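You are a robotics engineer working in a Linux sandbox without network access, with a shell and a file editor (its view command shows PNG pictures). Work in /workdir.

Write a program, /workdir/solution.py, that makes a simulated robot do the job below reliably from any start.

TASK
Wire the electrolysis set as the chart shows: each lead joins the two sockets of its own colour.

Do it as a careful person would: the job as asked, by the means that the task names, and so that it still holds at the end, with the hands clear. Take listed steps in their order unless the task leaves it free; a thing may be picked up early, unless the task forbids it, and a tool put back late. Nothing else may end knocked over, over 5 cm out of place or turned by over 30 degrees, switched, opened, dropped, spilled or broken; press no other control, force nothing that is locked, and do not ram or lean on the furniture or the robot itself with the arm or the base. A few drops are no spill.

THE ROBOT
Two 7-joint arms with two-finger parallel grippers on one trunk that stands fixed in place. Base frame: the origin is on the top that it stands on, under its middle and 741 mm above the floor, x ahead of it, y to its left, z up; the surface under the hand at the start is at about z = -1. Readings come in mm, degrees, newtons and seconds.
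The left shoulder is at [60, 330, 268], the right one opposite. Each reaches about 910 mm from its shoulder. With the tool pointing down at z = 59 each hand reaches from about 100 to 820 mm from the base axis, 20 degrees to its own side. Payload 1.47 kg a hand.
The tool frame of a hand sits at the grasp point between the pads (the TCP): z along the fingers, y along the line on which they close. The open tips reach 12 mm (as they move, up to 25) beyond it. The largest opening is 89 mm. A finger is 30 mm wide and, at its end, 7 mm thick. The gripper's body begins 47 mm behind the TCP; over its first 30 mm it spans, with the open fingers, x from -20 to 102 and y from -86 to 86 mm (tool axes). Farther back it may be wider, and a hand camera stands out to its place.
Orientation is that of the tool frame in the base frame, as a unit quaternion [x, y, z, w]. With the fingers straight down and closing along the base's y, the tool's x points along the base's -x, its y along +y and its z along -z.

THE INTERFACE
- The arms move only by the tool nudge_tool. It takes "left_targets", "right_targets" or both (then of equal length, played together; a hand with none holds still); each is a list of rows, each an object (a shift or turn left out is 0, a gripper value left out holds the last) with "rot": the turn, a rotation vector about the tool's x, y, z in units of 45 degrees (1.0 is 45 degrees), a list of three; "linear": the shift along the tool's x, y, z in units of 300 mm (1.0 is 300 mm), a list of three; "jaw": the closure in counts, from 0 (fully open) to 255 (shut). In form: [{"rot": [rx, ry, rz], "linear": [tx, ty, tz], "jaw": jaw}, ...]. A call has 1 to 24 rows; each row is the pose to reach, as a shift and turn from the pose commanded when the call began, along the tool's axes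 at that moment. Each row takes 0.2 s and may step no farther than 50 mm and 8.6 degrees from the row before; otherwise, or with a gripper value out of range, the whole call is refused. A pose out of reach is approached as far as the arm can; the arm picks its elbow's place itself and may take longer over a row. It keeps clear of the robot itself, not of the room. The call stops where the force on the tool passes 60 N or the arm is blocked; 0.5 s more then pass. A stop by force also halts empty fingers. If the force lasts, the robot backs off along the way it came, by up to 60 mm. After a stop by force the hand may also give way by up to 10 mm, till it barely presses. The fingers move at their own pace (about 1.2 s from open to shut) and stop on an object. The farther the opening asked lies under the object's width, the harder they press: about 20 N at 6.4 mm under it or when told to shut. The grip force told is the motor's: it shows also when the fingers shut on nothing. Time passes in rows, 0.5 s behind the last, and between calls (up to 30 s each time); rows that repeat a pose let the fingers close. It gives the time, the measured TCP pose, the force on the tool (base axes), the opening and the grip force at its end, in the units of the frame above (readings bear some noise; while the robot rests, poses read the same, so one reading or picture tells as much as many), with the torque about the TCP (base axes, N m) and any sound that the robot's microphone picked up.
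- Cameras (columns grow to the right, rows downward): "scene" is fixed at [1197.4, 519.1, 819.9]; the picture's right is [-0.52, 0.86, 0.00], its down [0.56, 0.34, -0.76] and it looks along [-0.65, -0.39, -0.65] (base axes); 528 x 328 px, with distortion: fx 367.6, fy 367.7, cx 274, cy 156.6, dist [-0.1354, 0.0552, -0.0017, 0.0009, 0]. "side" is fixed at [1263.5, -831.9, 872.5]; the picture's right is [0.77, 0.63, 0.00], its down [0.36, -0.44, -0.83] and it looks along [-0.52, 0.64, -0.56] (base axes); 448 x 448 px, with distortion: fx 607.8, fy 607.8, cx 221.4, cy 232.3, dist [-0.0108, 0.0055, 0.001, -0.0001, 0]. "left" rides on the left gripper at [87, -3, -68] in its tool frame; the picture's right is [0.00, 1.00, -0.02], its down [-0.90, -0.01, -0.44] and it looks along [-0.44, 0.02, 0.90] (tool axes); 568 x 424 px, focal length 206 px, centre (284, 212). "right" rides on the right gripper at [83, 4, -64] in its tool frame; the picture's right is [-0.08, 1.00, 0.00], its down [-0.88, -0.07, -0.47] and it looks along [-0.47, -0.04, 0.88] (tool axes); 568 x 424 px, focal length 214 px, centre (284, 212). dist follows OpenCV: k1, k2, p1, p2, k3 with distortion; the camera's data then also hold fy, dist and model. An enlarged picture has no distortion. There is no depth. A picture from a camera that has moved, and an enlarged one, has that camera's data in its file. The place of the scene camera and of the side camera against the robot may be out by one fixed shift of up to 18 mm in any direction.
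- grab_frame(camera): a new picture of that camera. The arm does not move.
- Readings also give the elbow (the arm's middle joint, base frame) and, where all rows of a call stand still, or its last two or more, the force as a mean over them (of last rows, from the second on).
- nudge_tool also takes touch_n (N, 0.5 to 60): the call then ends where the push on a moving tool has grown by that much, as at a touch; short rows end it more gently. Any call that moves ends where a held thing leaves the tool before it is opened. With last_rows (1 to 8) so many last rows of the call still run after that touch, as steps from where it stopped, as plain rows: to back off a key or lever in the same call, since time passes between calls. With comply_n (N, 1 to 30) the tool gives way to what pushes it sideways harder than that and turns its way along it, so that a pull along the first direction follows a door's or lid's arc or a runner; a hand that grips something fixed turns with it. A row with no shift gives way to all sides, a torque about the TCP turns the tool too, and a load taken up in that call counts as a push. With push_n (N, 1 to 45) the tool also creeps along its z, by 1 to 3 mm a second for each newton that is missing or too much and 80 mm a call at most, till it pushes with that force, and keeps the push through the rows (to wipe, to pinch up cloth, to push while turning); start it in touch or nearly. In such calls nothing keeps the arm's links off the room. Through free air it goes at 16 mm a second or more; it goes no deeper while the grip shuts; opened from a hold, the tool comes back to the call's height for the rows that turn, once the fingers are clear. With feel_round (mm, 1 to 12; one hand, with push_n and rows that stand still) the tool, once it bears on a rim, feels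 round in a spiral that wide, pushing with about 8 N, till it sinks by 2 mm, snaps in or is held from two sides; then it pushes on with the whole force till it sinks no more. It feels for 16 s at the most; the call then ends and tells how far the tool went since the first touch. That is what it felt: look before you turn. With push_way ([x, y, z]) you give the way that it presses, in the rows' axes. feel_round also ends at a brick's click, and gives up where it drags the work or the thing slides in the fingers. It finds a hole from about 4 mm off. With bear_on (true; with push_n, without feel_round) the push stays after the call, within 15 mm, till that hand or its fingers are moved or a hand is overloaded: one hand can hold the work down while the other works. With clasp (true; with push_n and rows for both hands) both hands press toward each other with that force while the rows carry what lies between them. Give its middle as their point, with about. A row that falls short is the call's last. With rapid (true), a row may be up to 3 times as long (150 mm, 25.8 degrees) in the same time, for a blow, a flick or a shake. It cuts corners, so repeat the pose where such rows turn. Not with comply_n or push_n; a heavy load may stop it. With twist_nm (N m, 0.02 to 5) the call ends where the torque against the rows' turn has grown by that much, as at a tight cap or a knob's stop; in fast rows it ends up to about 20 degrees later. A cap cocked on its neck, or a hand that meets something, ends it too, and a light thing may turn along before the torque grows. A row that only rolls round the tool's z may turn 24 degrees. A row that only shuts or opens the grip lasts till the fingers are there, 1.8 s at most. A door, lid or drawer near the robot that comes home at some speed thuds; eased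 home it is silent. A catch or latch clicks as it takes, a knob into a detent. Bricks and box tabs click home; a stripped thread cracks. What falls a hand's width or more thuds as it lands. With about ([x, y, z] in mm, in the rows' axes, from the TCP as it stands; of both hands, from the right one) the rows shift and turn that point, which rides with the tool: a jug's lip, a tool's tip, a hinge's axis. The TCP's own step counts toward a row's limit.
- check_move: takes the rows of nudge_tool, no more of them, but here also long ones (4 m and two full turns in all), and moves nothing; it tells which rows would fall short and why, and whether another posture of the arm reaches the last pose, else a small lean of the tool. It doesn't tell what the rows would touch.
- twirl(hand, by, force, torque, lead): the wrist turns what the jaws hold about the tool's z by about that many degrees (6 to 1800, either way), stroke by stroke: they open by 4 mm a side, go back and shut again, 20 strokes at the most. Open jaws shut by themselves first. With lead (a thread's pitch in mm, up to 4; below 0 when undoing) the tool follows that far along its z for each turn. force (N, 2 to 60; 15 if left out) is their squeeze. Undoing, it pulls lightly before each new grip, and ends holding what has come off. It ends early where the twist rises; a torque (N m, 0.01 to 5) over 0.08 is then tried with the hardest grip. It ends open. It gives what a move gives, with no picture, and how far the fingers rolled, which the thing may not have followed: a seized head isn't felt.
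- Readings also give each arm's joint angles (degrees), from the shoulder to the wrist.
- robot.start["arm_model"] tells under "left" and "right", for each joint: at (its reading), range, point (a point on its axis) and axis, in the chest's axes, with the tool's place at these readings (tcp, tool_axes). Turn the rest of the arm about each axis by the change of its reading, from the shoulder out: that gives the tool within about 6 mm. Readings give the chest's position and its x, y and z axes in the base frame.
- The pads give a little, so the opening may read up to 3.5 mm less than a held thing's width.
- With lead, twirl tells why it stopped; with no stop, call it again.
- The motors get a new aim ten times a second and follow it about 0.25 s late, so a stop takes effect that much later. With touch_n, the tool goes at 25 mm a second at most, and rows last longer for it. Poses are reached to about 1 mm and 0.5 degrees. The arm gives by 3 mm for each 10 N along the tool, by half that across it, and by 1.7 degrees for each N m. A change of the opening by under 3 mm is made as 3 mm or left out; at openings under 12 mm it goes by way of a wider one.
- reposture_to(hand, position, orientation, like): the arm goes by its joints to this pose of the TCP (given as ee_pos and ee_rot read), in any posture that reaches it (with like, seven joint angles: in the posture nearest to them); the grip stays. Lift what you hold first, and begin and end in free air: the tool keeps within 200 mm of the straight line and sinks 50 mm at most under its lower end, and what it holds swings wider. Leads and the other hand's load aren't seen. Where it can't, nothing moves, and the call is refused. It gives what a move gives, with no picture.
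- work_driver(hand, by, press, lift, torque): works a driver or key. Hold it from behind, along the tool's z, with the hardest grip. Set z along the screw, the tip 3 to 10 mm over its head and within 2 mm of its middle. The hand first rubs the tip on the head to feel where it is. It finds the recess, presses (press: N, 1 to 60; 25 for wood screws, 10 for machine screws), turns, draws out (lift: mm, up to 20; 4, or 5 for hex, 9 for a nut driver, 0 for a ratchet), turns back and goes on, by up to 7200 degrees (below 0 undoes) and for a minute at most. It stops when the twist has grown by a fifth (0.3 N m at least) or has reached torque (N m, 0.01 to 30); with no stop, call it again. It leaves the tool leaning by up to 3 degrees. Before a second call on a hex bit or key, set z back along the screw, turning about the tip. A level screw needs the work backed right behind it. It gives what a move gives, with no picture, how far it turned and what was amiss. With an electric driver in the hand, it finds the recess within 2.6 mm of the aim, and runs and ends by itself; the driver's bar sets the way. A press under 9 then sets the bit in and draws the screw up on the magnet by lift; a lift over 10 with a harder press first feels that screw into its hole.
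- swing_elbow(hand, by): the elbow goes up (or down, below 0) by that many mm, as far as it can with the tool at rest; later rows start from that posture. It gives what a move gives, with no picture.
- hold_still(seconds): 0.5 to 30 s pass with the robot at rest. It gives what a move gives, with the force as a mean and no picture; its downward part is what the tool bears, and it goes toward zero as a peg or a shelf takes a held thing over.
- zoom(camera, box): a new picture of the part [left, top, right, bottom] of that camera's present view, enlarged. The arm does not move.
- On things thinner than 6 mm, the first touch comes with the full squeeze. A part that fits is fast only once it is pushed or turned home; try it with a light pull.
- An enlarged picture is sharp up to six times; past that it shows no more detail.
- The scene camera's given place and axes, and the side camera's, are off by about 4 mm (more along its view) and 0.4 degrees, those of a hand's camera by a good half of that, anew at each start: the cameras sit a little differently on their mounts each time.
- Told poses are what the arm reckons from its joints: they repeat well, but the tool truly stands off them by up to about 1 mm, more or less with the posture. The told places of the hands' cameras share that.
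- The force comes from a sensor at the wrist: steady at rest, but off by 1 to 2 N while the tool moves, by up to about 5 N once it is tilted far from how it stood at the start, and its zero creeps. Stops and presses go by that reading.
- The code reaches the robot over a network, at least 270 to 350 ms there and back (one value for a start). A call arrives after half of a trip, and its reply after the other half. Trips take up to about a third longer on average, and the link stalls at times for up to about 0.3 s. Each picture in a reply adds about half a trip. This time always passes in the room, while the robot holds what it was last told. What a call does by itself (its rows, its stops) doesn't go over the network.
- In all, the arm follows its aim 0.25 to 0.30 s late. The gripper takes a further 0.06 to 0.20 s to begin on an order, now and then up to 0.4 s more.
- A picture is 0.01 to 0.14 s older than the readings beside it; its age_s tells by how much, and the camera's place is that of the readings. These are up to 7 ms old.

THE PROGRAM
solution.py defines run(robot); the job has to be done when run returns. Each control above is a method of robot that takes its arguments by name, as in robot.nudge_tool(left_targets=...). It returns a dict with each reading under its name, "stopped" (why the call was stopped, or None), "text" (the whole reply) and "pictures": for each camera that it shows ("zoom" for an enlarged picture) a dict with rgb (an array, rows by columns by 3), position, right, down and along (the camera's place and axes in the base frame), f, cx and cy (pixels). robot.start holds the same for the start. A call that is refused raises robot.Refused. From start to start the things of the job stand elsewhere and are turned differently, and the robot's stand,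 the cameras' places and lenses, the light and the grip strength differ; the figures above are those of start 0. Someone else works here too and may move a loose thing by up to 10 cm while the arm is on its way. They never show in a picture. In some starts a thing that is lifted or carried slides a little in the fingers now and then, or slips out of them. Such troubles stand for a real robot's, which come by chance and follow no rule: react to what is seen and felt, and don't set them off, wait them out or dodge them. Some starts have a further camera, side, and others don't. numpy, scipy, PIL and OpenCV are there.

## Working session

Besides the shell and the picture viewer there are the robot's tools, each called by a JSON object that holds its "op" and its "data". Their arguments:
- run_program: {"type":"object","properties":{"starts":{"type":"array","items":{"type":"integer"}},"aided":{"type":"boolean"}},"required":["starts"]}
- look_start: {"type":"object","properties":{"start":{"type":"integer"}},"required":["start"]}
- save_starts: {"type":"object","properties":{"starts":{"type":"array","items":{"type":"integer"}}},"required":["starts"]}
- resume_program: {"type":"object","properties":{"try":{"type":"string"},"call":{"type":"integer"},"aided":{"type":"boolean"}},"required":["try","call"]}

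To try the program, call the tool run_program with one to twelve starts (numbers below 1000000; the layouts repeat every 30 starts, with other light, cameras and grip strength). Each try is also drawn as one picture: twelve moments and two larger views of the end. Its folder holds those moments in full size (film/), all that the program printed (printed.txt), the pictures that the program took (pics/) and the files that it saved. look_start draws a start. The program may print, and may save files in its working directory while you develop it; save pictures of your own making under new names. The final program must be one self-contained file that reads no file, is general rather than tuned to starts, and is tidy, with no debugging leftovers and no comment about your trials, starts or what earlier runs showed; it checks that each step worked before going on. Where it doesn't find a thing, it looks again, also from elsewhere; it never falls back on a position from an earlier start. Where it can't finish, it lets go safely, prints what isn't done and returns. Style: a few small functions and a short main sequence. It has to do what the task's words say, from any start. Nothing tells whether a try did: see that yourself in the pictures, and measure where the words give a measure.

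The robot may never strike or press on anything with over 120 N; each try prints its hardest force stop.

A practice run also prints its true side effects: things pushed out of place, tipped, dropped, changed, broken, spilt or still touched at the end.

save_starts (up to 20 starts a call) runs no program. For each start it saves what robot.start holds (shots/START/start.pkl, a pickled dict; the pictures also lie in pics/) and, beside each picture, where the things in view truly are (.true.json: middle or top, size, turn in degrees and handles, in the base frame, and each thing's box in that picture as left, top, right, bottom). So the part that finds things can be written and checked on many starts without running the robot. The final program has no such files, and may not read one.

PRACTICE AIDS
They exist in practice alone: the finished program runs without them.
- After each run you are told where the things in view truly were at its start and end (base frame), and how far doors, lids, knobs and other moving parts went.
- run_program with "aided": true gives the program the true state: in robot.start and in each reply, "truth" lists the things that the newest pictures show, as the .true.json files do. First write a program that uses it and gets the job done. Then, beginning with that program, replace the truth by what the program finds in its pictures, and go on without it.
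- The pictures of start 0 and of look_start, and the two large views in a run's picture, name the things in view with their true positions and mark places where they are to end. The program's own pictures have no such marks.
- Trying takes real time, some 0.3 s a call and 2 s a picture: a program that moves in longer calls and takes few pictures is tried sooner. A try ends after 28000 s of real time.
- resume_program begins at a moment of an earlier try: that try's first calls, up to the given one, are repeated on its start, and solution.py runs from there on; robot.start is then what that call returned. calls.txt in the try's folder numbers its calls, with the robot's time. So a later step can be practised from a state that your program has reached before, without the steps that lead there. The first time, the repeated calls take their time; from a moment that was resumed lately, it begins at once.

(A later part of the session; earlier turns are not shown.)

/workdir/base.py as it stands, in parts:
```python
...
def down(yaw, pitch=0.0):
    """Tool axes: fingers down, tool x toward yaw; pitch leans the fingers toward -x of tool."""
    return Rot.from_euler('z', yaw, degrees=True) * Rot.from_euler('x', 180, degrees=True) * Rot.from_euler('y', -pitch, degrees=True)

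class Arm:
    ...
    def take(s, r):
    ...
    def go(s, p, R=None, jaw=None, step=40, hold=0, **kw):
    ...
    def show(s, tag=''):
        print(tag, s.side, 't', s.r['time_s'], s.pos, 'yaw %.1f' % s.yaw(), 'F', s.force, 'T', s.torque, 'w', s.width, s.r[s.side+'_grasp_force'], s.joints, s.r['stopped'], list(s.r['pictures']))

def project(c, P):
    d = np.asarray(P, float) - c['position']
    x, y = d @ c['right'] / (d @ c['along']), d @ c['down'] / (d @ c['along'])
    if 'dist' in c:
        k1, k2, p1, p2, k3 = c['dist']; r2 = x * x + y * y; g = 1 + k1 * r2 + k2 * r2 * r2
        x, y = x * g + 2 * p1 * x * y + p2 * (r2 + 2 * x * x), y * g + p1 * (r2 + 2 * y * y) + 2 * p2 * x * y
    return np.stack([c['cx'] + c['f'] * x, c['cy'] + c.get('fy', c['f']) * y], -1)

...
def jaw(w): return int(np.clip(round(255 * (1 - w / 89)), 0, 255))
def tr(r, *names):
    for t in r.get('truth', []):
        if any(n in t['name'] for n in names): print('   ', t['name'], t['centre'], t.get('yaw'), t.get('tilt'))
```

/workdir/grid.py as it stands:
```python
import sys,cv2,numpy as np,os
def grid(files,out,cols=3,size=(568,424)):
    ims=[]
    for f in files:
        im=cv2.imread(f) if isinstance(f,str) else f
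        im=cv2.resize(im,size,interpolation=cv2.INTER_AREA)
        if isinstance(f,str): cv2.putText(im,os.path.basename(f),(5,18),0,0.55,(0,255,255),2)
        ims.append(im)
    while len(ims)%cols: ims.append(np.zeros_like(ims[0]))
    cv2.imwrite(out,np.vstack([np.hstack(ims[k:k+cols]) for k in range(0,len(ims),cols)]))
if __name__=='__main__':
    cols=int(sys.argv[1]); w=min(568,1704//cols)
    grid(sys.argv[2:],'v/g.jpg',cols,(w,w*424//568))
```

View /workdir/v/a.png

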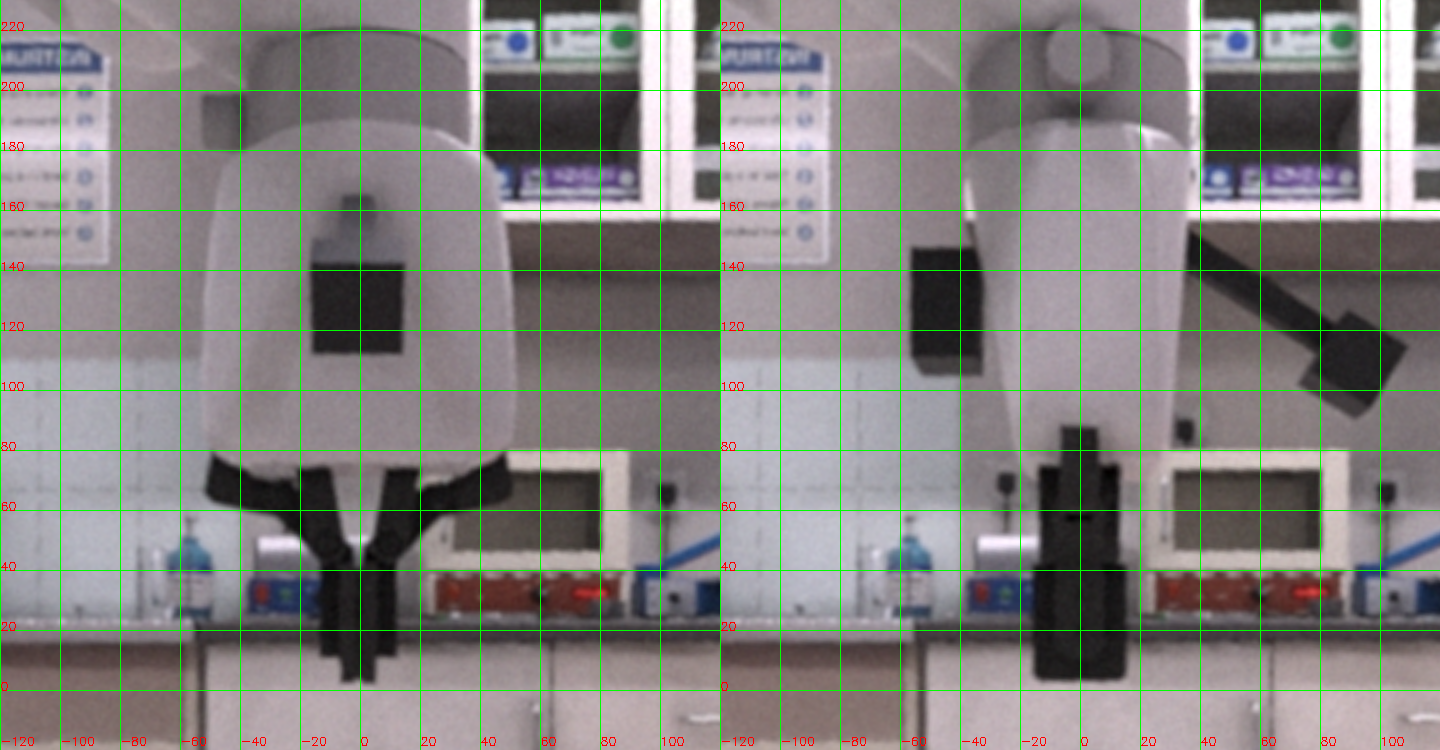

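View /workdir/v/g.jpg

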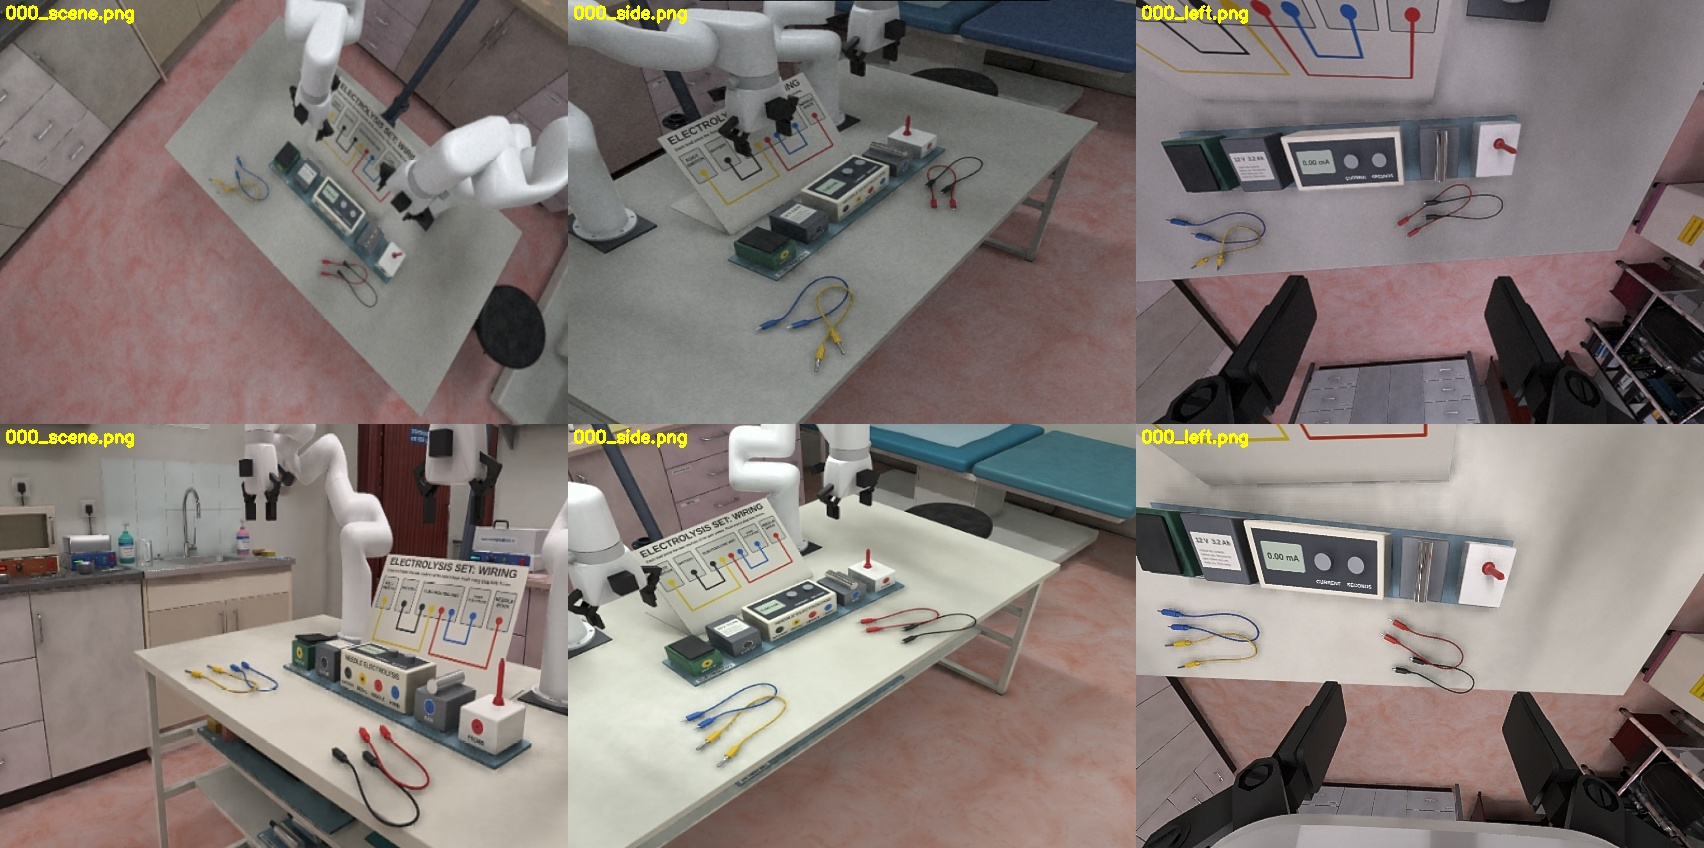

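```bash
cd /workdir; cat base.py > solution.py; cat >> solution.py <<'E'
def run(robot):
    L, R = Arm(robot, 'left'), Arm(robot, 'right')
    def sh(t): print(t, R.r['time_s'], R.pos, R.force, R.torque, R.width, R.r['left_force'], R.r['left_ee_pos'], (R.r['stopped'] or '')[:30])
    box=[190,230,380,372]
    R.go([560, -279.5, 59], down(-1)); sh('')
    L.go([430, 50, 250], down(-91), jaw=255); L.show()
    H = down(-91, -35)
    tip = np.array([320, -285, 38.]); tcp = tip - H.apply([0, 0, 25])
    L.go(tcp + [10, 50, 90], H); L.show()
    L.go(tcp + [-5, 0, 40], H); L.show()
    L.go(tcp+[-5,0,0], H, touch_n=5); L.show()
    L.go(tcp+[6,0,0], H, step=1, touch_n=2); L.show()
    r = robot.grab_frame(camera='left'); tr(r,'yellow plug','foot')
    R.go([490, -279.5, 59], down(-1)); sh('')
    r = robot.grab_frame(camera='left')
    r=robot.zoom(camera='right', box=box); tr(r,'yellow plug','foot')
    for x in range(482, 432, -3):
        R.go([x, -279.5, 59], down(-1), hold=2); sh(x)
        if R.force[0] > 40: break
    r=robot.zoom(camera='right', box=box); tr(r,'yellow plug','foot','board')
    r=robot.grab_frame(camera='side')
    R.go(R.cp+[R.force[0]*0.33,0,0], hold=2); sh('relax')
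    R.go(R.cp, jaw=jaw(25), hold=1); sh('open')
    R.go(R.cp+[0,0,40]); sh('up')
    R.go(R.cp+[100,0,0]); sh('up')
    r=robot.grab_frame(camera='side'); tr(r,'yellow plug','foot','board')
    u,v=project(r['pictures']['side'],[440,-279,40])
    robot.zoom(camera='side', box=[u-37,v-37,u+37,v+37])
E
```

```text
(no output)
```

{"op": "resume_program", "data": {"try": "005_start7", "call": 24, "aided": true}}

```text
start 7: the program ran to its end; ended at 95 s after 35 calls; force stops 0; side effects: epil pedal is still touched; picture: runs/008_start7/film.png
truly, at the start (base frame, mm): red lead middle [645.0, 255.0, -2.0]; red plug middle [611.0, 145.0, 1.0], turned 155.0 degrees; red plug middle [601.0, 176.0, 1.0], turned -10.0 degrees; yellow lead middle [624.0, -344.0, 0.0]; yellow plug middle [677.0, -452.0, 1.0], turned -168.0 degrees; yellow plug middle [607.0, -460.0, 1.0], turned -165.0 degrees; blue lead middle [561.0, -337.0, -2.0]; blue plug middle [532.0, -432.0, 1.0], turned 133.0 degrees; blue plug middle [469.0, -411.0, 1.0], turned -44.0 degrees; black lead middle [559.0, 215.0, -3.0]; black plug middle [580.0, 131.0, 1.0], turned -16.0 degrees; black plug middle [555.0, 101.0, 1.0], turned -55.0 degrees; battery block middle [385.0, -173.0, 36.0], turned 89.0 degrees; foot switch middle [384.0, -279.0, 36.0], turned 89.0 degrees; electrolysis unit middle [386.0, -10.0, 46.0], turned 89.0 degrees; hand electrode middle [388.0, 154.0, 41.0], turned 89.0 degrees
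truly, at the end (base frame, mm): red lead middle [645.0, 255.0, -2.0]; red plug middle [611.0, 145.0, 1.0], turned 155.0 degrees; red plug middle [601.0, 176.0, 1.0], turned -10.0 degrees; yellow lead middle [550.0, -271.0, 8.0]; yellow plug middle [437.0, -280.0, 37.0], turned 86.0 degrees; yellow plug middle [622.0, -362.0, 1.0], turned 122.0 degrees; blue lead middle [560.0, -337.0, -2.0]; blue plug middle [531.0, -433.0, 1.0], turned 136.0 degrees; blue plug middle [469.0, -411.0, 1.0], turned -45.0 degrees; black lead middle [559.0, 215.0, -3.0]; black plug middle [580.0, 131.0, 1.0], turned -16.0 degrees; black plug middle [555.0, 101.0, 1.0], turned -55.0 degrees; foot switch middle [379.0, -279.0, 36.0], turned 89.0 degrees; battery block middle [384.0, -173.0, 36.0], turned 89.0 degrees; electrolysis unit middle [386.0, -10.0, 46.0], turned 89.0 degrees; electrolysis board middle [391.0, -10.0, -2.0], turned 89.0 degrees
2] [-0.01  0.01  0.02] 13.7 [0.1, 0.0, 0.2] [321.9, -270.8, 58.4] 
473 68.7 [ 473.1 -279.8   58.2] [ 0.4 -1.4 -0.2] [-0.03  0.04  0.06] 13.7 [0.1, 0.2, 0.2] [321.9, -270.8, 58.4] 
470 70.2 [ 470.9 -279.6   58.3] [ 1.8 -2.  -0.7] [-0.05 -0.02  0.08] 13.7 [0.1, 0.2, 0.4] [321.9, -270.8, 58.4] 
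467 71.6 [ 469.1 -279.1   58.7] [ 5.2 -0.8 -1.7] [-0.04 -0.11  0.04] 13.7 [-0.1, 0.3, 0.3] [321.8, -270.9, 58.4] 
464 73.1 [ 467.8 -279.3   59.1] [ 7.8  0.5 -1.9] [-0.02 -0.17 -0.02] 13.7 [-0.8, 0.3, 0.3] [321.5, -270.9, 58.4] 
461 74.5 [ 464.5 -279.2   58.6] [ 6.6 -1.2 -2.5] [-0.02 -0.22  0.05] 13.7 [-1.5, 0.3, 0.6] [321.4, -270.9, 58.5] 
458 76.0 [ 462.1 -279.3   58.9] [ 8.6 -0.2 -2.7] [ 0.   -0.21  0.  ] 13.7 [-2.0, 0.3, 0.6] [321.2, -270.8, 58.5] 
455 77.5 [ 460.9 -279.1   60. ] [10.8 -0.9 -2.3] [ 0.02 -0.26  0.02] 13.7 [-3.0, 0.9, 1.0] [320.4, -270.8, 58.3] 
452 79.0 [ 457.1 -279.5   59.6] [11.6 -1.  -4. ] [-0.05 -0.38  0.04] 13.7 [-6.0, 1.5, 1.8] [317.4, -271.1, 58.0] 
449 80.5 [ 456.2 -279.7   60.7] [14.6 -0.5 -3.6] [-0.04 -0.41  0.01] 13.7 [-7.0, 2.1, 1.9] [316.5, -271.2, 57.9] 
446 81.9 [ 453.5 -279.7   59.7] [14.7 -1.7 -4. ] [-0.05 -0.4   0.06] 13.7 [-9.2, 2.2, 2.1] [314.6, -271.5, 57.8] 
443 83.4 [ 451.9 -280.    60.7] [18.  -1.2 -4.1] [-0.07 -0.47  0.05] 13.7 [-10.6, 3.2, 2.7] [313.3, -271.6, 57.7] 
440 84.8 [ 449.2 -280.5   60.9] [18.5 -1.5 -5.2] [-0.07 -0.49  0.02] 13.7 [-12.8, 2.9, 2.8] [310.7, -271.9, 57.6] 
437 86.3 [ 446.9 -280.8   61.4] [19.6 -2.6 -5.2] [-0.07 -0.51  0.05] 13.7 [-13.8, 3.3, 3.3] [310.1, -272.0, 57.4] 
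434 87.7 [ 444.  -280.6   61.3] [20.  -2.6 -5.1] [-0.05 -0.5   0.03] 13.7 [-14.1, 3.5, 3.3] [309.7, -272.1, 57.4] 
    yellow plug [429.0, -281.0, 40.0] 74.0 88
    yellow plug [622.0, -362.0, 1.0] 97.0 89
    foot switch [372.0, -280.0, 37.0] 89.0 1
    electrolysis board [391.0, -10.0, -2.0] 89.0 0
relax 90.1 [ 444.7 -280.7   58.9] [10.6 -1.5 -4.4] [-0.05 -0.2   0.01] 13.7 [-13.1, 3.2, 3.2] [310.8, -272.0, 57.4] 
open 91.8 [ 441.8 -280.1   57.8] [ 1.8  0.9 -0.1] [ 0.    0.01 -0.04] 25.6 [-6.4, 1.6, 1.4] [316.8, -271.1, 57.5] 
up 92.8 [ 440.  -280.9   97.7] [ 0.2  0.  -0.5] [-0.01  0.03 -0.01] 25.6 [-5.6, -0.4, 1.1] [317.0, -272.0, 58.6] 
up 94.3 [ 541.3 -279.2   97.8] [ 0.2  0.1 -0.1] [-0.01  0.02  0.  ] 25.6 [-5.8, -1.1, 0.8] [317.0, -271.8, 58.7] 
    yellow plug [436.0, -280.0, 37.0] 86.0 90
    yellow plug [622.0, -362.0, 1.0] 122.0 88
    foot switch [379.0, -279.0, 36.0] 89.0 0
    electrolysis board [391.0, -10.0, -2.0] 89.0 0
```

```bash
cd /workdir; cut -c1-170 runs/008_start7/printed.txt | head -22; python3 grid.py 3 $(ls runs/008_start7/pics/*.png | grep -v 000_ | tail -7 | sed 1d)
```

```text
 48.3 [ 560.7 -279.1   57.9] [ 0.2  0.  -0.3] [-0.02  0.04  0.01] 13.7 [0.1, 0.0, 0.0] [379.0, 96.7, 362.9] 
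 left t 51.6 [430.4  49.3 250. ] yaw -91.0 F [0.3 0.1 0.2] T [-0.02  0.05  0.  ] w 0.0 20.6 [41.3, -1.6, -4.1, 115.1, -0.1, 66.6, -53.8] None []
 left t 54.0 [ 330.7 -220.5  148.6] yaw -90.7 F [0.7 0.6 0.7] T [-0.02  0.08 -0.06] w 0.0 20.5 [50.8, 19.0, 12.9, 117.8, 44.6, 17.2, -68.8] None []
 left t 55.3 [ 316.4 -271.    98.7] yaw -90.8 F [0.2 0.2 0.4] T [ 0.01  0.03 -0.02] w 0.0 20.2 [54.9, 30.9, 13.7, 109.7, 43.0, 11.1, -66.4] None []
 left t 57.7 [ 315.4 -271.    58.8] yaw -90.8 F [0.6 0.  0.3] T [ 0.04  0.07 -0.04] w 0.0 20.4 [51.5, 36.6, 18.6, 108.8, 45.4, 6.1, -71.3] None []
   >> ["stopped in row 8 (left hand): the force on the tool changed by as much as was asked; the commanded pose now lies on the row's line, as far along as the tool got"]
 left t 60.2 [ 321.9 -270.9   58.4] yaw -90.8 F [-0.3  0.   0.1] T [-0.01  0.02 -0.01] w 0.0 20.2 [51.1, 36.9, 18.3, 108.1, 44.9, 6.7, -71.4] stopped in row 8 (left hand)
    yellow plug [545.0, -279.0, 37.0] 91.0 90
    yellow plug [606.0, -378.0, 1.0] -175.0 90
    foot switch [384.0, -279.0, 36.0] 89.0 0
 61.9 [ 490.2 -279.7   58.6] [ 0.3  0.1 -0.4] [-0.01  0.05  0.  ] 13.7 [0.0, 0.1, 0.4] [321.9, -270.9, 58.4] 
    yellow plug [475.0, -280.0, 37.0] 91.0 90
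    yellow plug [617.0, -372.0, 1.0] -171.0 89
    foot switch [384.0, -279.0, 36.0] 89.0 0
482 64.3 [ 482.2 -279.5   58.1] [ 0.3 -0.2 -0.3] [0.03 0.04 0.  ] 13.7 [0.0, 0.3, 0.4] [321.9, -270.9, 58.4] 
479 65.7 [ 479.8 -279.3   58.1] [ 0.3  0.  -0.5] [0.   0.05 0.  ] 13.7 [0.2, 0.3, 0.3] [321.9, -270.8, 58.4] 
476 67.2 [ 476.3 -279.7   58.2] [-0.2 -0.5  0.2] [-0.01  0.01  0.02] 13.7 [0.1, 0.0, 0.2] [321.9, -270.8, 58.4] 
473 68.7 [ 473.1 -279.8   58.2] [ 0.4 -1.4 -0.2] [-0.03  0.04  0.06] 13.7 [0.1, 0.2, 0.2] [321.9, -270.8, 58.4] 
470 70.2 [ 470.9 -279.6   58.3] [ 1.8 -2.  -0.7] [-0.05 -0.02  0.08] 13.7 [0.1, 0.2, 0.4] [321.9, -270.8, 58.4] 
467 71.6 [ 469.1 -279.1   58.7] [ 5.2 -0.8 -1.7] [-0.04 -0.11  0.04] 13.7 [-0.1, 0.3, 0.3] [321.8, -270.9, 58.4] 
464 73.1 [ 467.8 -279.3   59.1] [ 7.8  0.5 -1.9] [-0.02 -0.17 -0.02] 13.7 [-0.8, 0.3, 0.3] [321.5, -270.9, 58.4] 
461 74.5 [ 464.5 -279.2   58.6] [ 6.6 -1.2 -2.5] [-0.02 -0.22  0.05] 13.7 [-1.5, 0.3, 0.6] [321.4, -270.9, 58.5] 
```

View /workdir/v/g.jpg

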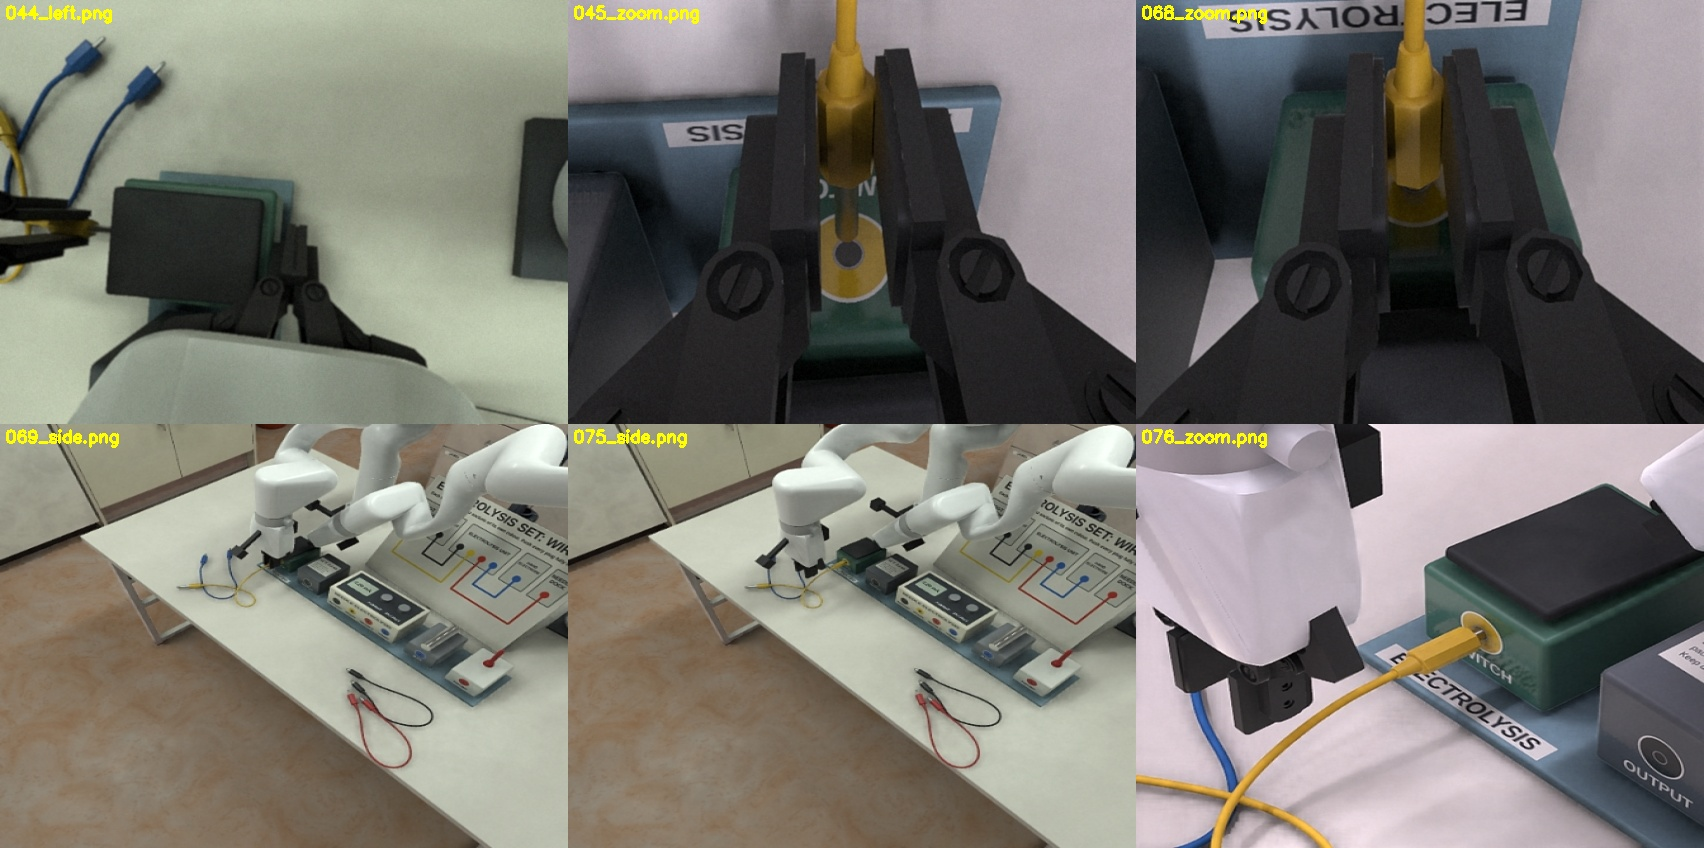

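```bash
cd /workdir; sed -n 25,40p runs/008_start7/calls.txt; cat >> base.py <<'E'

def both(A, pa, Ra, B, pb, Rb, n=2, **kw):
    args = {}
    for s, p, R in ((A, pa, Ra), (B, pb, Rb)):
        lin = s.cr.inv().apply(p - s.cp) / 300; rot = np.degrees((s.cr.inv() * R).as_rotvec()) / 45
        args[s.side + '_targets'] = [dict(linear=(lin * k).tolist(), rot=(rot * k).tolist()) for k in list(np.arange(1, n + 1) / n) + [1, 1]]
    r = A.robot.nudge_tool(**args, **kw)
    extra = r['text'].split('chest axes')[1].split('\n')[1:]
    if extra: print('   >>', extra)
    for s, p, R in ((A, pa, Ra), (B, pb, Rb)):
        s.take(r); s.cp, s.cr = (s.pos, s.rot) if r['stopped'] else (p, R)
    return r
E
cat base.py > solution.py; cat >> solution.py <<'E'
def run(robot):
    np.set_printoptions(precision=1, suppress=True)
    L, R = Arm(robot, 'left'), Arm(robot, 'right')
    R0, L0, l0, r0 = R.rot, L.rot, L.pos, R.pos
    def sh(t): print(t, R.pos, np.degrees((R.rot*R0.inv()).as_rotvec()), R.force, R.torque*10, R.width, '|', L.force, L.pos-l0, np.degrees((L.rot*L0.inv()).as_rotvec()), 'd %.1f'%((R.pos+R.rot.apply([0,0,21]))[0]-(L.pos+L.rot.apply([0,0,10]))[0]), R.cp-R.pos, L.cp-L.pos, [k for k in R.r if 'sound' in k])
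    box=[190,230,380,372]
    R.go([474, -280, 58.5], down(-1)); sh('')
    for i in range(26):
        f = R.force[0]
        pr = R.cp + [-3, np.clip(R.force[1]*0.15,-1,1), np.clip((R.force[2]+0.3)*0.15,-1,1)]
        Rr = Rot.from_rotvec(0.7*(R0 * R.rot.inv()).as_rotvec()) * R.cr
        pl = L.cp + (l0 - L.pos) * 0.8
        Rl = Rot.from_rotvec(0.7*(L0 * L.rot.inv()).as_rotvec()) * L.cr
        r = both(R, pr, Rr, L, pl, Rl); sh(i)
        if i % 3 == 2 or R.force[0] > 44: r=robot.zoom(camera='right', box=box)
        print('      ', [(t['centre'], t['tilt']) for t in r.get('truth', []) if t['name'] in ('yellow plug', 'foot switch') and t['centre'][2] > 20])
        if R.force[0] > 44: break
E
```

```text
25 48.3 s nudge_tool
26 51.6 s nudge_tool
27 54.0 s nudge_tool
28 55.3 s nudge_tool
29 57.7 s nudge_tool
30 60.2 s nudge_tool
31 60.5 s grab_frame
32 61.9 s nudge_tool
33 62.2 s grab_frame
34 62.6 s zoom
35 64.3 s nudge_tool
36 65.7 s nudge_tool
37 67.2 s nudge_tool
38 68.7 s nudge_tool
39 70.2 s nudge_tool
40 71.6 s nudge_tool
```

{"op": "resume_program", "data": {"try": "008_start7", "call": 34, "aided": true}}

```text
start 7: the program ran to its end; ended at 112 s after 35 calls; force stops 0; side effects: epil yellow lead a is still touched; epil pedal is still touched; picture: runs/009_start7/film.png
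truly, at the start (base frame, mm): red lead middle [645.0, 255.0, -2.0]; red plug middle [611.0, 145.0, 1.0], turned 155.0 degrees; red plug middle [601.0, 176.0, 1.0], turned -10.0 degrees; yellow lead middle [624.0, -344.0, 0.0]; yellow plug middle [677.0, -452.0, 1.0], turned -168.0 degrees; yellow plug middle [607.0, -460.0, 1.0], turned -165.0 degrees; blue lead middle [561.0, -337.0, -2.0]; blue plug middle [532.0, -432.0, 1.0], turned 133.0 degrees; blue plug middle [469.0, -411.0, 1.0], turned -44.0 degrees; black lead middle [559.0, 215.0, -3.0]; black plug middle [580.0, 131.0, 1.0], turned -16.0 degrees; black plug middle [555.0, 101.0, 1.0], turned -55.0 degrees; battery block middle [385.0, -173.0, 36.0], turned 89.0 degrees; foot switch middle [384.0, -279.0, 36.0], turned 89.0 degrees; electrolysis unit middle [386.0, -10.0, 46.0], turned 89.0 degrees; hand electrode middle [388.0, 154.0, 41.0], turned 89.0 degrees
truly, at the end (base frame, mm): red lead middle [645.0, 255.0, -2.0]; red plug middle [611.0, 145.0, 1.0], turned 155.0 degrees; red plug middle [601.0, 176.0, 1.0], turned -10.0 degrees; yellow lead middle [545.0, -273.0, 9.0]; yellow plug middle [429.0, -282.0, 38.0], turned 83.0 degrees; yellow plug middle [622.0, -362.0, 1.0], turned 151.0 degrees; blue lead middle [560.0, -337.0, -2.0]; blue plug middle [531.0, -433.0, 1.0], turned 136.0 degrees; blue plug middle [469.0, -411.0, 1.0], turned -45.0 degrees; black lead middle [559.0, 215.0, -3.0]; black plug middle [580.0, 131.0, 1.0], turned -16.0 degrees; black plug middle [555.0, 101.0, 1.0], turned -55.0 degrees; foot switch middle [376.0, -281.0, 36.0], turned 89.0 degrees; battery block middle [384.0, -173.0, 36.0], turned 89.0 degrees; electrolysis unit middle [386.0, -10.0, 46.0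], turned 89.0 degrees; electrolysis board middle [391.0, -10.0, -2.0], turned 89.0 degrees
 7.4  0.5 -5. ] [ 0.3 -2.4 -0.6] 13.7 | [-4.8  0.9  1.7] [-5.5 -1.2 -0.4] [ 0.1  0.2 -0.3] d 129.2 [-2.7  0.5 -0.6] [4.5 1.  0.3] []
       [([430.0, -281.0, 38.0], 89), ([378.0, -280.0, 36.0], 0)]
   >> ['stops so far: 1']
18 [ 445.1 -281.3   59.1] [-0.  -1.  -0.1] [12.6 -1.  -5.3] [-0.5 -3.1  0.3] 13.7 | [-9.3  2.   2.7] [-5.6 -1.2 -0.4] [ 0.1  0.3 -0.5] d 129.2 [-5.6  0.7 -1.4] [9.  1.9 0.6] []
       [([430.0, -281.0, 38.0], 89), ([378.0, -280.0, 36.0], 0)]
   >> ['stops so far: 1']
19 [ 444.2 -281.1   58.6] [-0.  -0.5  0. ] [17.2 -0.6 -6.9] [ 0.  -4.8  0. ] 13.7 | [-14.2   0.7   1.8] [-6.3 -1.3 -0.3] [ 0.1  0.3 -0.4] d 128.8 [-7.7  0.3 -1.6] [14.1  3.   0.9] []
       [([429.0, -281.0, 37.0], 90), ([377.0, -281.0, 36.0], 0)]
   >> ['stops so far: 1']
20 [ 443.9 -281.5   59. ] [-0.  -0.8 -0.2] [22.2 -1.3 -7.1] [-0.8 -4.5 -0.8] 13.7 | [-20.    2.4   3.5] [-6.5 -1.3 -0.3] [ 0.1  0.3 -0.8] d 128.9 [-10.4   0.6  -3. ] [19.4  4.   1.1] []
       [([429.0, -282.0, 38.0], 89), ([377.0, -281.0, 36.0], 0)]
   >> ['stops so far: 1']
21 [ 443.7 -281.9   58.7] [ 0.2 -0.6  0.1] [27.4 -0.1 -9.2] [-0.2 -7.4 -1.2] 13.7 | [-25.2   2.9   4.6] [-6.8 -1.7 -0.2] [ 0.2  0.2 -0.6] d 128.9 [-13.2   0.8  -3.7] [24.9  5.5  1.2] []
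       [([429.0, -282.0, 37.0], 90), ([377.0, -281.0, 36.0], 0)]
   >> ['stops so far: 1']
22 [ 443.6 -281.7   59. ] [-0.1 -0.7  0. ] [ 32.8  -1.8 -10.5] [-0.5 -8.9  0.5] 13.7 | [-31.    4.5   6.3] [-7.  -1.7 -0.2] [-0.2  0.3 -0.5] d 129.0 [-16.1   0.6  -5. ] [30.5  6.8  1.4] []
       [([429.0, -281.0, 38.0], 90), ([377.0, -281.0, 36.0], 0)]
   >> ['stops so far: 2', 'stopped in row 4 (left hand): the arm was blocked (hand on something outside); the commanded pose is now the measured one']
23 [ 443.5 -282.    58.8] [-0.1 -1.  -0.2] [ 2.2  0.3 -2.8] [-0.2 -0.2 -0.1] 13.7 | [-0.6  0.9  1.1] [-7.  -1.3 -0.1] [-0.1  0.2 -0.7] d 129.0 [0. 0. 0.] [0. 0. 0.] []
       [([429.0, -282.0, 37.0], 89), ([377.0, -281.0, 36.0], 0)]
   >> ['stops so far: 2']
24 [ 443.3 -282.3   59.1] [ 0.1 -1.  -0.2] [ 7.4  0.6 -5.8] [-0.3 -3.3 -0.3] 13.7 | [-5.5  1.3  1.9] [-7.2 -1.6 -0.3] [-0.2  0.5 -0.6] d 129.1 [-2.8  0.3 -0.7] [5.8 1.3 0.3] []
       [([429.0, -282.0, 38.0], 89), ([377.0, -281.0, 36.0], 0)]
   >> ['stops so far: 2']
25 [ 443.2 -281.7   59.2] [-0.1 -1.   0.1] [12.7  0.2 -6.9] [-0.3 -4.4 -0.7] 13.7 | [-11.2   1.5   2.9] [-7.4 -1.7 -0.3] [-0.1  0.2 -0.7] d 129.1 [-5.7 -0.2 -1.6] [11.8  2.7  0.5] []
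       [([429.0, -282.0, 38.0], 89), ([376.0, -281.0, 36.0], 0)]
```

```bash
cd /workdir; grep -v '^       \[' runs/009_start7/printed.txt | cut -c1-200 | head -20; python3 grid.py 3 $(ls runs/009_start7/pics/*.png | grep -v 000_ | tail -6 | head -3)
```

```text
 [ 474.1 -280.1   57.9] [ 0.  -0.  -0.6] [ 0.7 -0.9  0.3] [-0.1  0.4  0.4] 13.7 | [0.  0.2 0.1] [0. 0. 0.] [0. 0. 0.] d 152.2 [-0.1  0.1  0.6] [0. 0. 0.] []
0 [ 471.1 -279.7   58.2] [ 0.5 -0.3  0.1] [ 0.9 -0.6  0.3] [0.  0.5 0.2] 13.7 | [0.1 0.2 0.1] [0.  0.  0.1] [0. 0. 0.] d 149.3 [-0.1 -0.4  0.4] [ 0.   0.  -0.1] []
1 [ 469.5 -279.7   58.3] [-0.1 -0.3  0.1] [ 4.4 -0.2 -1.1] [ 0.3 -1.   0. ] 13.7 | [0.  0.1 0.2] [-0.1 -0.1  0. ] [0. 0. 0.] d 147.8 [-1.5 -0.5  0.4] [ 0.1  0.1 -0.1] []
2 [ 468.3 -279.9   58.9] [-0.2 -0.3 -0.2] [ 7.6 -0.3 -2.2] [ 0.1 -2.1  0. ] 13.7 | [-1.   0.2  0.3] [-0.5 -0.1  0. ] [0. 0. 0.] d 147.0 [-3.3 -0.4 -0.3] [ 0.6  0.2 -0.1] []
3 [ 464.4 -280.4   58.2] [ 0.3 -0.2 -0.2] [ 6.   0.2 -2.8] [-0.1 -2.  -0.1] 13.7 | [-1.8  0.5  0.4] [-0.4  0.   0.1] [-0.1  0.1 -0.1] d 143.0 [-2.4  0.1  0.1] [ 0.9  0.2 -0.2] []
4 [ 462.5 -280.1   58.3] [ 0.1 -0.3 -0.1] [ 7.8 -0.9 -2.4] [-0.1 -2.3  0.3] 13.7 | [-2.8  0.5  0.7] [-0.5  0.   0.1] [-0.1  0.1 -0.1] d 141.2 [-3.5 -0.2 -0.4] [ 1.3  0.2 -0.3] []
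5 [ 460.1 -280.2   57.8] [-0.2  0.1 -0. ] [ 9.5 -0.2 -3.5] [-0.1 -2.9  0. ] 13.7 | [-4.4  0.8  1. ] [-2.3 -0.1 -0.1] [-0.   0.1 -0.3] d 140.5 [-4.1 -0.2 -0.2] [ 3.5  0.3 -0.1] []
6 [ 458.7 -280.    58.5] [-0.1 -0.3  0.1] [12.7  0.  -2.9] [-0.1 -3.5 -0.1] 13.7 | [-7.8  2.8  2.4] [-3.2 -0.4  0.1] [ 0.1  0.2 -0.2] d 140.1 [-5.7 -0.4 -1.4] [ 6.2  0.6 -0.3] []
7 [ 457.7 -279.4   58.7] [-0.1 -0.3  0.2] [16.8 -0.4 -5.5] [-0.5 -5.3  0.2] 13.7 | [-11.5   3.9   3.5] [-3.5 -0.5  0. ] [ 0.3  0.1 -0.1] d 139.4 [-7.7 -1.  -2. ] [ 9.1  1.1 -0.2] []
8 [ 455.2 -279.9   58.3] [-0.1 -0.3  0.2] [16.8 -0.6 -4.2] [-0.1 -4.8  0.2] 13.7 | [-14.2   4.2   3.9] [-3.8 -0.9 -0.1] [ 0.1  0.2 -0.2] d 137.2 [-8.2 -0.6 -2.4] [12.2  1.9 -0.1] []
9 [ 452.1 -280.6   58. ] [ 0.3  0.1 -0.3] [17.  -0.6 -4. ] [-0.2 -4.8  0.3] 13.7 | [-17.    3.5   4.4] [-3.8 -0.9 -0.1] [ 0.1  0.2 -0.2] d 134.0 [-8.1  0.  -2.6] [15.2  2.6 -0.1] []
10 [ 450.  -280.5   58. ] [ 0.2 -0.1 -0.2] [17.5 -0.1 -1.1] [ 0.  -3.6  0. ] 13.7 | [-19.7   3.8   5.3] [-3.8 -0.9 -0.2] [-0.1  0.  -0.3] d 131.9 [-9.  -0.2 -3.2] [18.3  3.3  0.1] []
   >> ['heard: snap']
11 [ 447.1 -280.    57.9] [-0.1  0.2  0.2] [17.8 -0.6 -2.1] [-0.1 -4.1  0.1] 13.7 | [-22.5   4.3   6.1] [-3.7 -1.  -0.1] [-0.1  0.2 -0.3] d 128.8 [-9.1 -0.7 -3.2] [21.2  4.1  0.2] []
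12 [ 446.9 -280.8   58.6] [-0.2 -0.5 -0.2] [25.2 -1.  -5.8] [-0.3 -5.3  0. ] 13.7 | [-25.4   4.    6.4] [-3.6 -1.  -0.1] [ 0.1  0.3 -0.5] d 128.8 [-11.9   0.   -4.2] [24.1  4.9  0.3] []
13 [ 446.6 -280.6   59.1] [ 0.1 -0.9  0.1] [31.3 -1.1 -7.1] [-0.2 -5.9 -0.5] 13.7 | [-28.    4.5   7.1] [-3.8 -1.1 -0.2] [ 0.1  0.1 -0.4] d 128.9 [-14.6  -0.3  -5.5] [27.2  5.8  0.4] []
14 [ 446.4 -280.9   59. ] [-0.1 -0.9 -0.1] [35.7 -1.4 -8. ] [-0.7 -8.  -0.8] 13.7 | [-31.2   3.3   5.9] [-4.1 -1.  -0.2] [-0.1  0.2 -0.6] d 129.0 [-17.4  -0.2  -6.4] [30.5  6.6  0.6] []
15 [ 446.  -280.8   58.7] [-0.  -0.7  0. ] [39.7 -1.5 -8.8] [-0.7 -8.8 -1.3] 13.7 | [-35.2   4.2   7.2] [-4.4 -0.9 -0.3] [-0.   0.3 -0.5] d 128.8 [-20.   -0.5  -7.1] [34.1  7.3  0.9] []
   >> ['stops so far: 1', 'stopped in row 4 (left hand): the arm was blocked (hand on something outside); the commanded pose is now the measured one']
16 [ 445.5 -280.7   58.5] [-0.  -0.5  0.1] [ 2.3  0.  -0.9] [-0.5  0.   0. ] 13.7 | [-1.3  0.3  0.8] [-5.2 -1.2 -0.4] [-0.1 -0.2 -0.3] d 128.9 [0. 0. 0.] [0. 0. 0.] []
```

View /workdir/v/g.jpg

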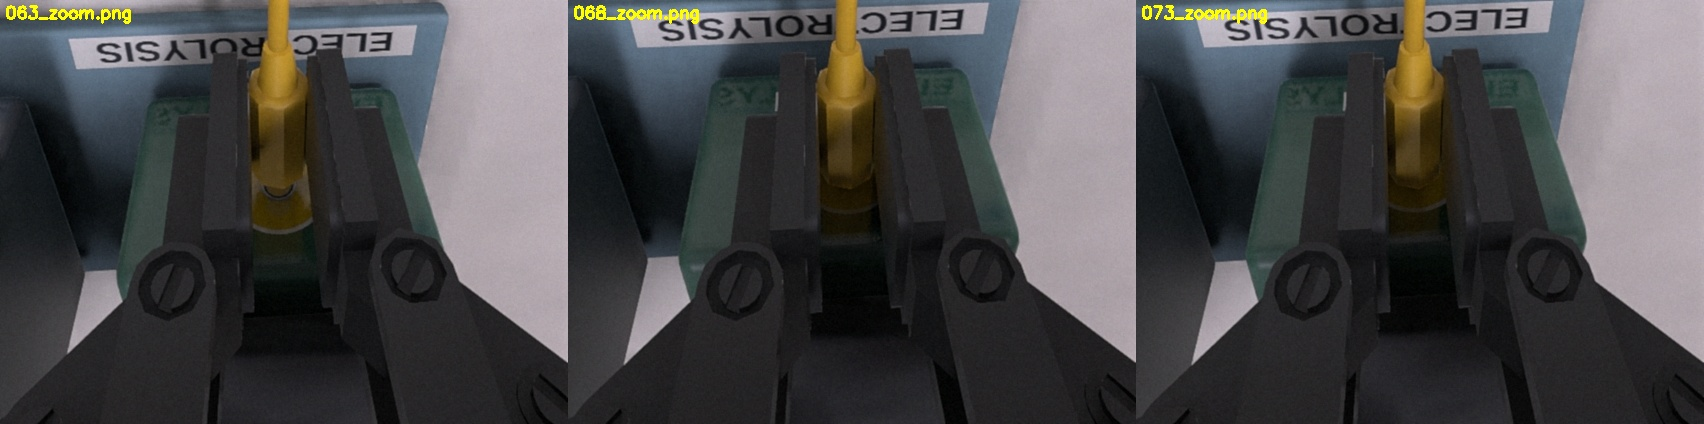

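```bash
cd /workdir; mkdir -p src; cat > src/a_core.py <<'E'
import cv2
import numpy as np
from scipy import ndimage
from scipy.optimize import least_squares
from scipy.spatial.transform import Rotation

UP = np.array([0.0, 0.0, 1.0])


class Trouble(Exception):
    """A step did not work out."""


def wrap(degrees):
    return (degrees + 180.0) % 360.0 - 180.0


def heading(degrees):
    """Level unit vector at this angle from the base's x."""
    return np.array([np.cos(np.radians(degrees)), np.sin(np.radians(degrees)), 0.0])


def pose(place, yaw, pitch=0.0, roll=0.0):
    """Tool pose. At zero angles the fingers point down and the hand's camera is on the +x side."""
    return np.array([*place, yaw, pitch, roll], float)


def axes(p):
    return Rotation.from_euler("ZYX", [p[3], p[4], p[5] + 180.0], degrees=True)


class Picture:
    """A hand camera's picture with its place (eye) and axes (columns: right, down, along)."""

    def __init__(self, data, eye, frame):
        self.rgb = np.asarray(data["rgb"], np.float32)
        self.f, self.centre = data["f"], np.array([data["cx"], data["cy"]])
        self.size = np.array(self.rgb.shape[1::-1])
        self.eye, self.frame = eye, frame

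    def project(self, points):
        seen = (np.asarray(points) - self.eye) @ self.frame
        return self.centre + self.f * seen[..., :2] / np.maximum(seen[..., 2:], 1.0)

    def sample(self, points, image=None):
        """The image's values at a grid of points in space; NaN outside the picture."""
        at = (self.project(points) - 0.5).astype(np.float32)
        return cv2.remap(self.rgb if image is None else image, at, None, cv2.INTER_LINEAR, borderValue=[np.nan] * 3)


class Hand:
    """One arm with its gripper and camera; aim is the pose that it was last told."""

    def __init__(self, robot, name):
        self.robot, self.name = robot, name
        self.side = 1 if name == "left" else -1
        self.aim = pose([0, 0, 0], self.side * robot.start[name + "_joint angles"][6])
        self.read(robot.start)
        self.aim = self.pose.copy()
        lens = robot.start["pictures"].get(name) or robot.grab_frame(camera=name)["pictures"][name]
        inward = axes(self.pose).inv()
        self.lens = lens
        self.eye = inward.apply(lens["position"] - self.pose[:3])
        self.frame = inward.apply([lens["right"], lens["down"], lens["along"]]).T

    def read(self, reply):
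        turn = Rotation.from_quat(reply[self.name + "_ee_rot"])
        yaw, pitch, roll = turn.as_euler("ZYX", degrees=True)
        self.pose = pose(reply[self.name + "_ee_pos"], self.aim[3] + wrap(yaw - self.aim[3]), pitch, wrap(roll - 180))
        self.force = np.array(reply[self.name + "_force"], float)
        self.width = reply[self.name + "_grip_width"]
        self.reply = reply

    def rows(self, poses, width=None):
        inward = axes(self.aim).inv()
        jaw = {} if width is None else {"jaw": int(round(255 * (1 - width / 89.0)))}
        return [{"linear": (inward.apply(p[:3] - self.aim[:3]) / 300).tolist(),
                 "rot": ((inward * axes(p)).as_rotvec(degrees=True) / 45).tolist(), **jaw} for p in poses]

    def arrive(self, reply, aim):
        """Takes in the reply to a move; tells whether the move ran to its end."""
        self.aim = aim.copy()
        self.read(reply)
        whole = not reply["stopped"] and f"{self.name} hand out of reach" not in reply["text"]
        if not whole:
            self.aim = self.pose.copy()
        return whole

    def move(self, *stations, step=40.0, width=None, **options):
        """Goes through the stations in straight lines; False if it was stopped or fell short."""
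        poses, last = [], self.aim
        for station in stations:
            way = station - last
            count = int(max(1, np.ceil(np.linalg.norm(way[:3]) / step), np.ceil(np.abs(way[3:]).sum() / 8)))
            poses += [last + way * k / count for k in range(1, count + 1)]
            last = station
        for k in range(0, len(poses), 20):
            part = poses[k:k + 20]
            reply = self.robot.nudge_tool(**{self.name + "_targets": self.rows(part, width)}, **options)
            if not self.arrive(reply, part[-1]):
                return False
        return True

    def grip(self, width):
        self.move(self.aim, self.aim, width=width)

    def picture(self, data):
        turn = axes(self.pose)
        return Picture(data, self.pose[:3] + turn.apply(self.eye), turn.as_matrix() @ self.frame)

    def look(self, at=None, times=1.0):
        """A new picture: the whole view, or the part round a point enlarged."""
        if at is None:
            reply = self.robot.grab_frame(camera=self.name)
        else:
            view = self.picture(self.lens)
            half = view.size / times / 2
            middle = np.clip(view.project(at), half, view.size - half)
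            reply = self.robot.zoom(camera=self.name, box=[int(round(v)) for v in (*(middle - half), *(middle + half))])
        self.read(reply)
        return self.picture(reply["pictures"][self.name if at is None else "zoom"])
E
cat > src/collect.py <<'E'

import pickle
def run(robot):
    hands = [Hand(robot, 'left'), Hand(robot, 'right')]
    out = {}
    def keep(k, h, p):
        out[h.name + k] = dict(rgb=p.rgb.astype(np.uint8), f=p.f, cx=p.centre[0], cy=p.centre[1], eye=p.eye, frame=p.frame, pose=h.pose, width=h.width, truth=h.reply.get('truth'))
    for h in hands:
        print(h.move(pose([480, 300 * h.side, 300], h.aim[3]), pose([520, 330 * h.side, 280], 0)), h.reply[h.name + '_joint angles'])
    for h in hands:
        s = h.side
        print(h.move(pose([540, 270 * s - 50, 250], 0, -20)), h.reply[h.name + '_joint angles'])
        keep('top', h, h.look())
        keep('topz', h, h.look([600, 270 * s - 50, 0], 1.8))
        print(h.move(pose([560, 150 * s, 200], 0, 15)), h.reply[h.name + '_joint angles'])
        keep('front', h, h.look())
        keep('frontz', h, h.look([460, 150 * s, 40], 1.6))
        print(h.move(pose([580, -90, 200], 0), pose([580, -90, 28], 0)))
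        keep('cal', h, h.look(h.pose[:3] + [15, 0, -12], 2.3))
        print(h.move(pose([580, -90, -5], 0), step=3, touch_n=3), h.pose)
        out[h.name + 'touch'] = h.pose.copy()
        h.move(pose([580, -90, 200], 0), pose([520, 330 * s, 280], 0))
    pickle.dump(out, open('data.pkl', 'wb'))
E
cat src/a_core.py src/collect.py > solution.py
```

```text
(no output)
```

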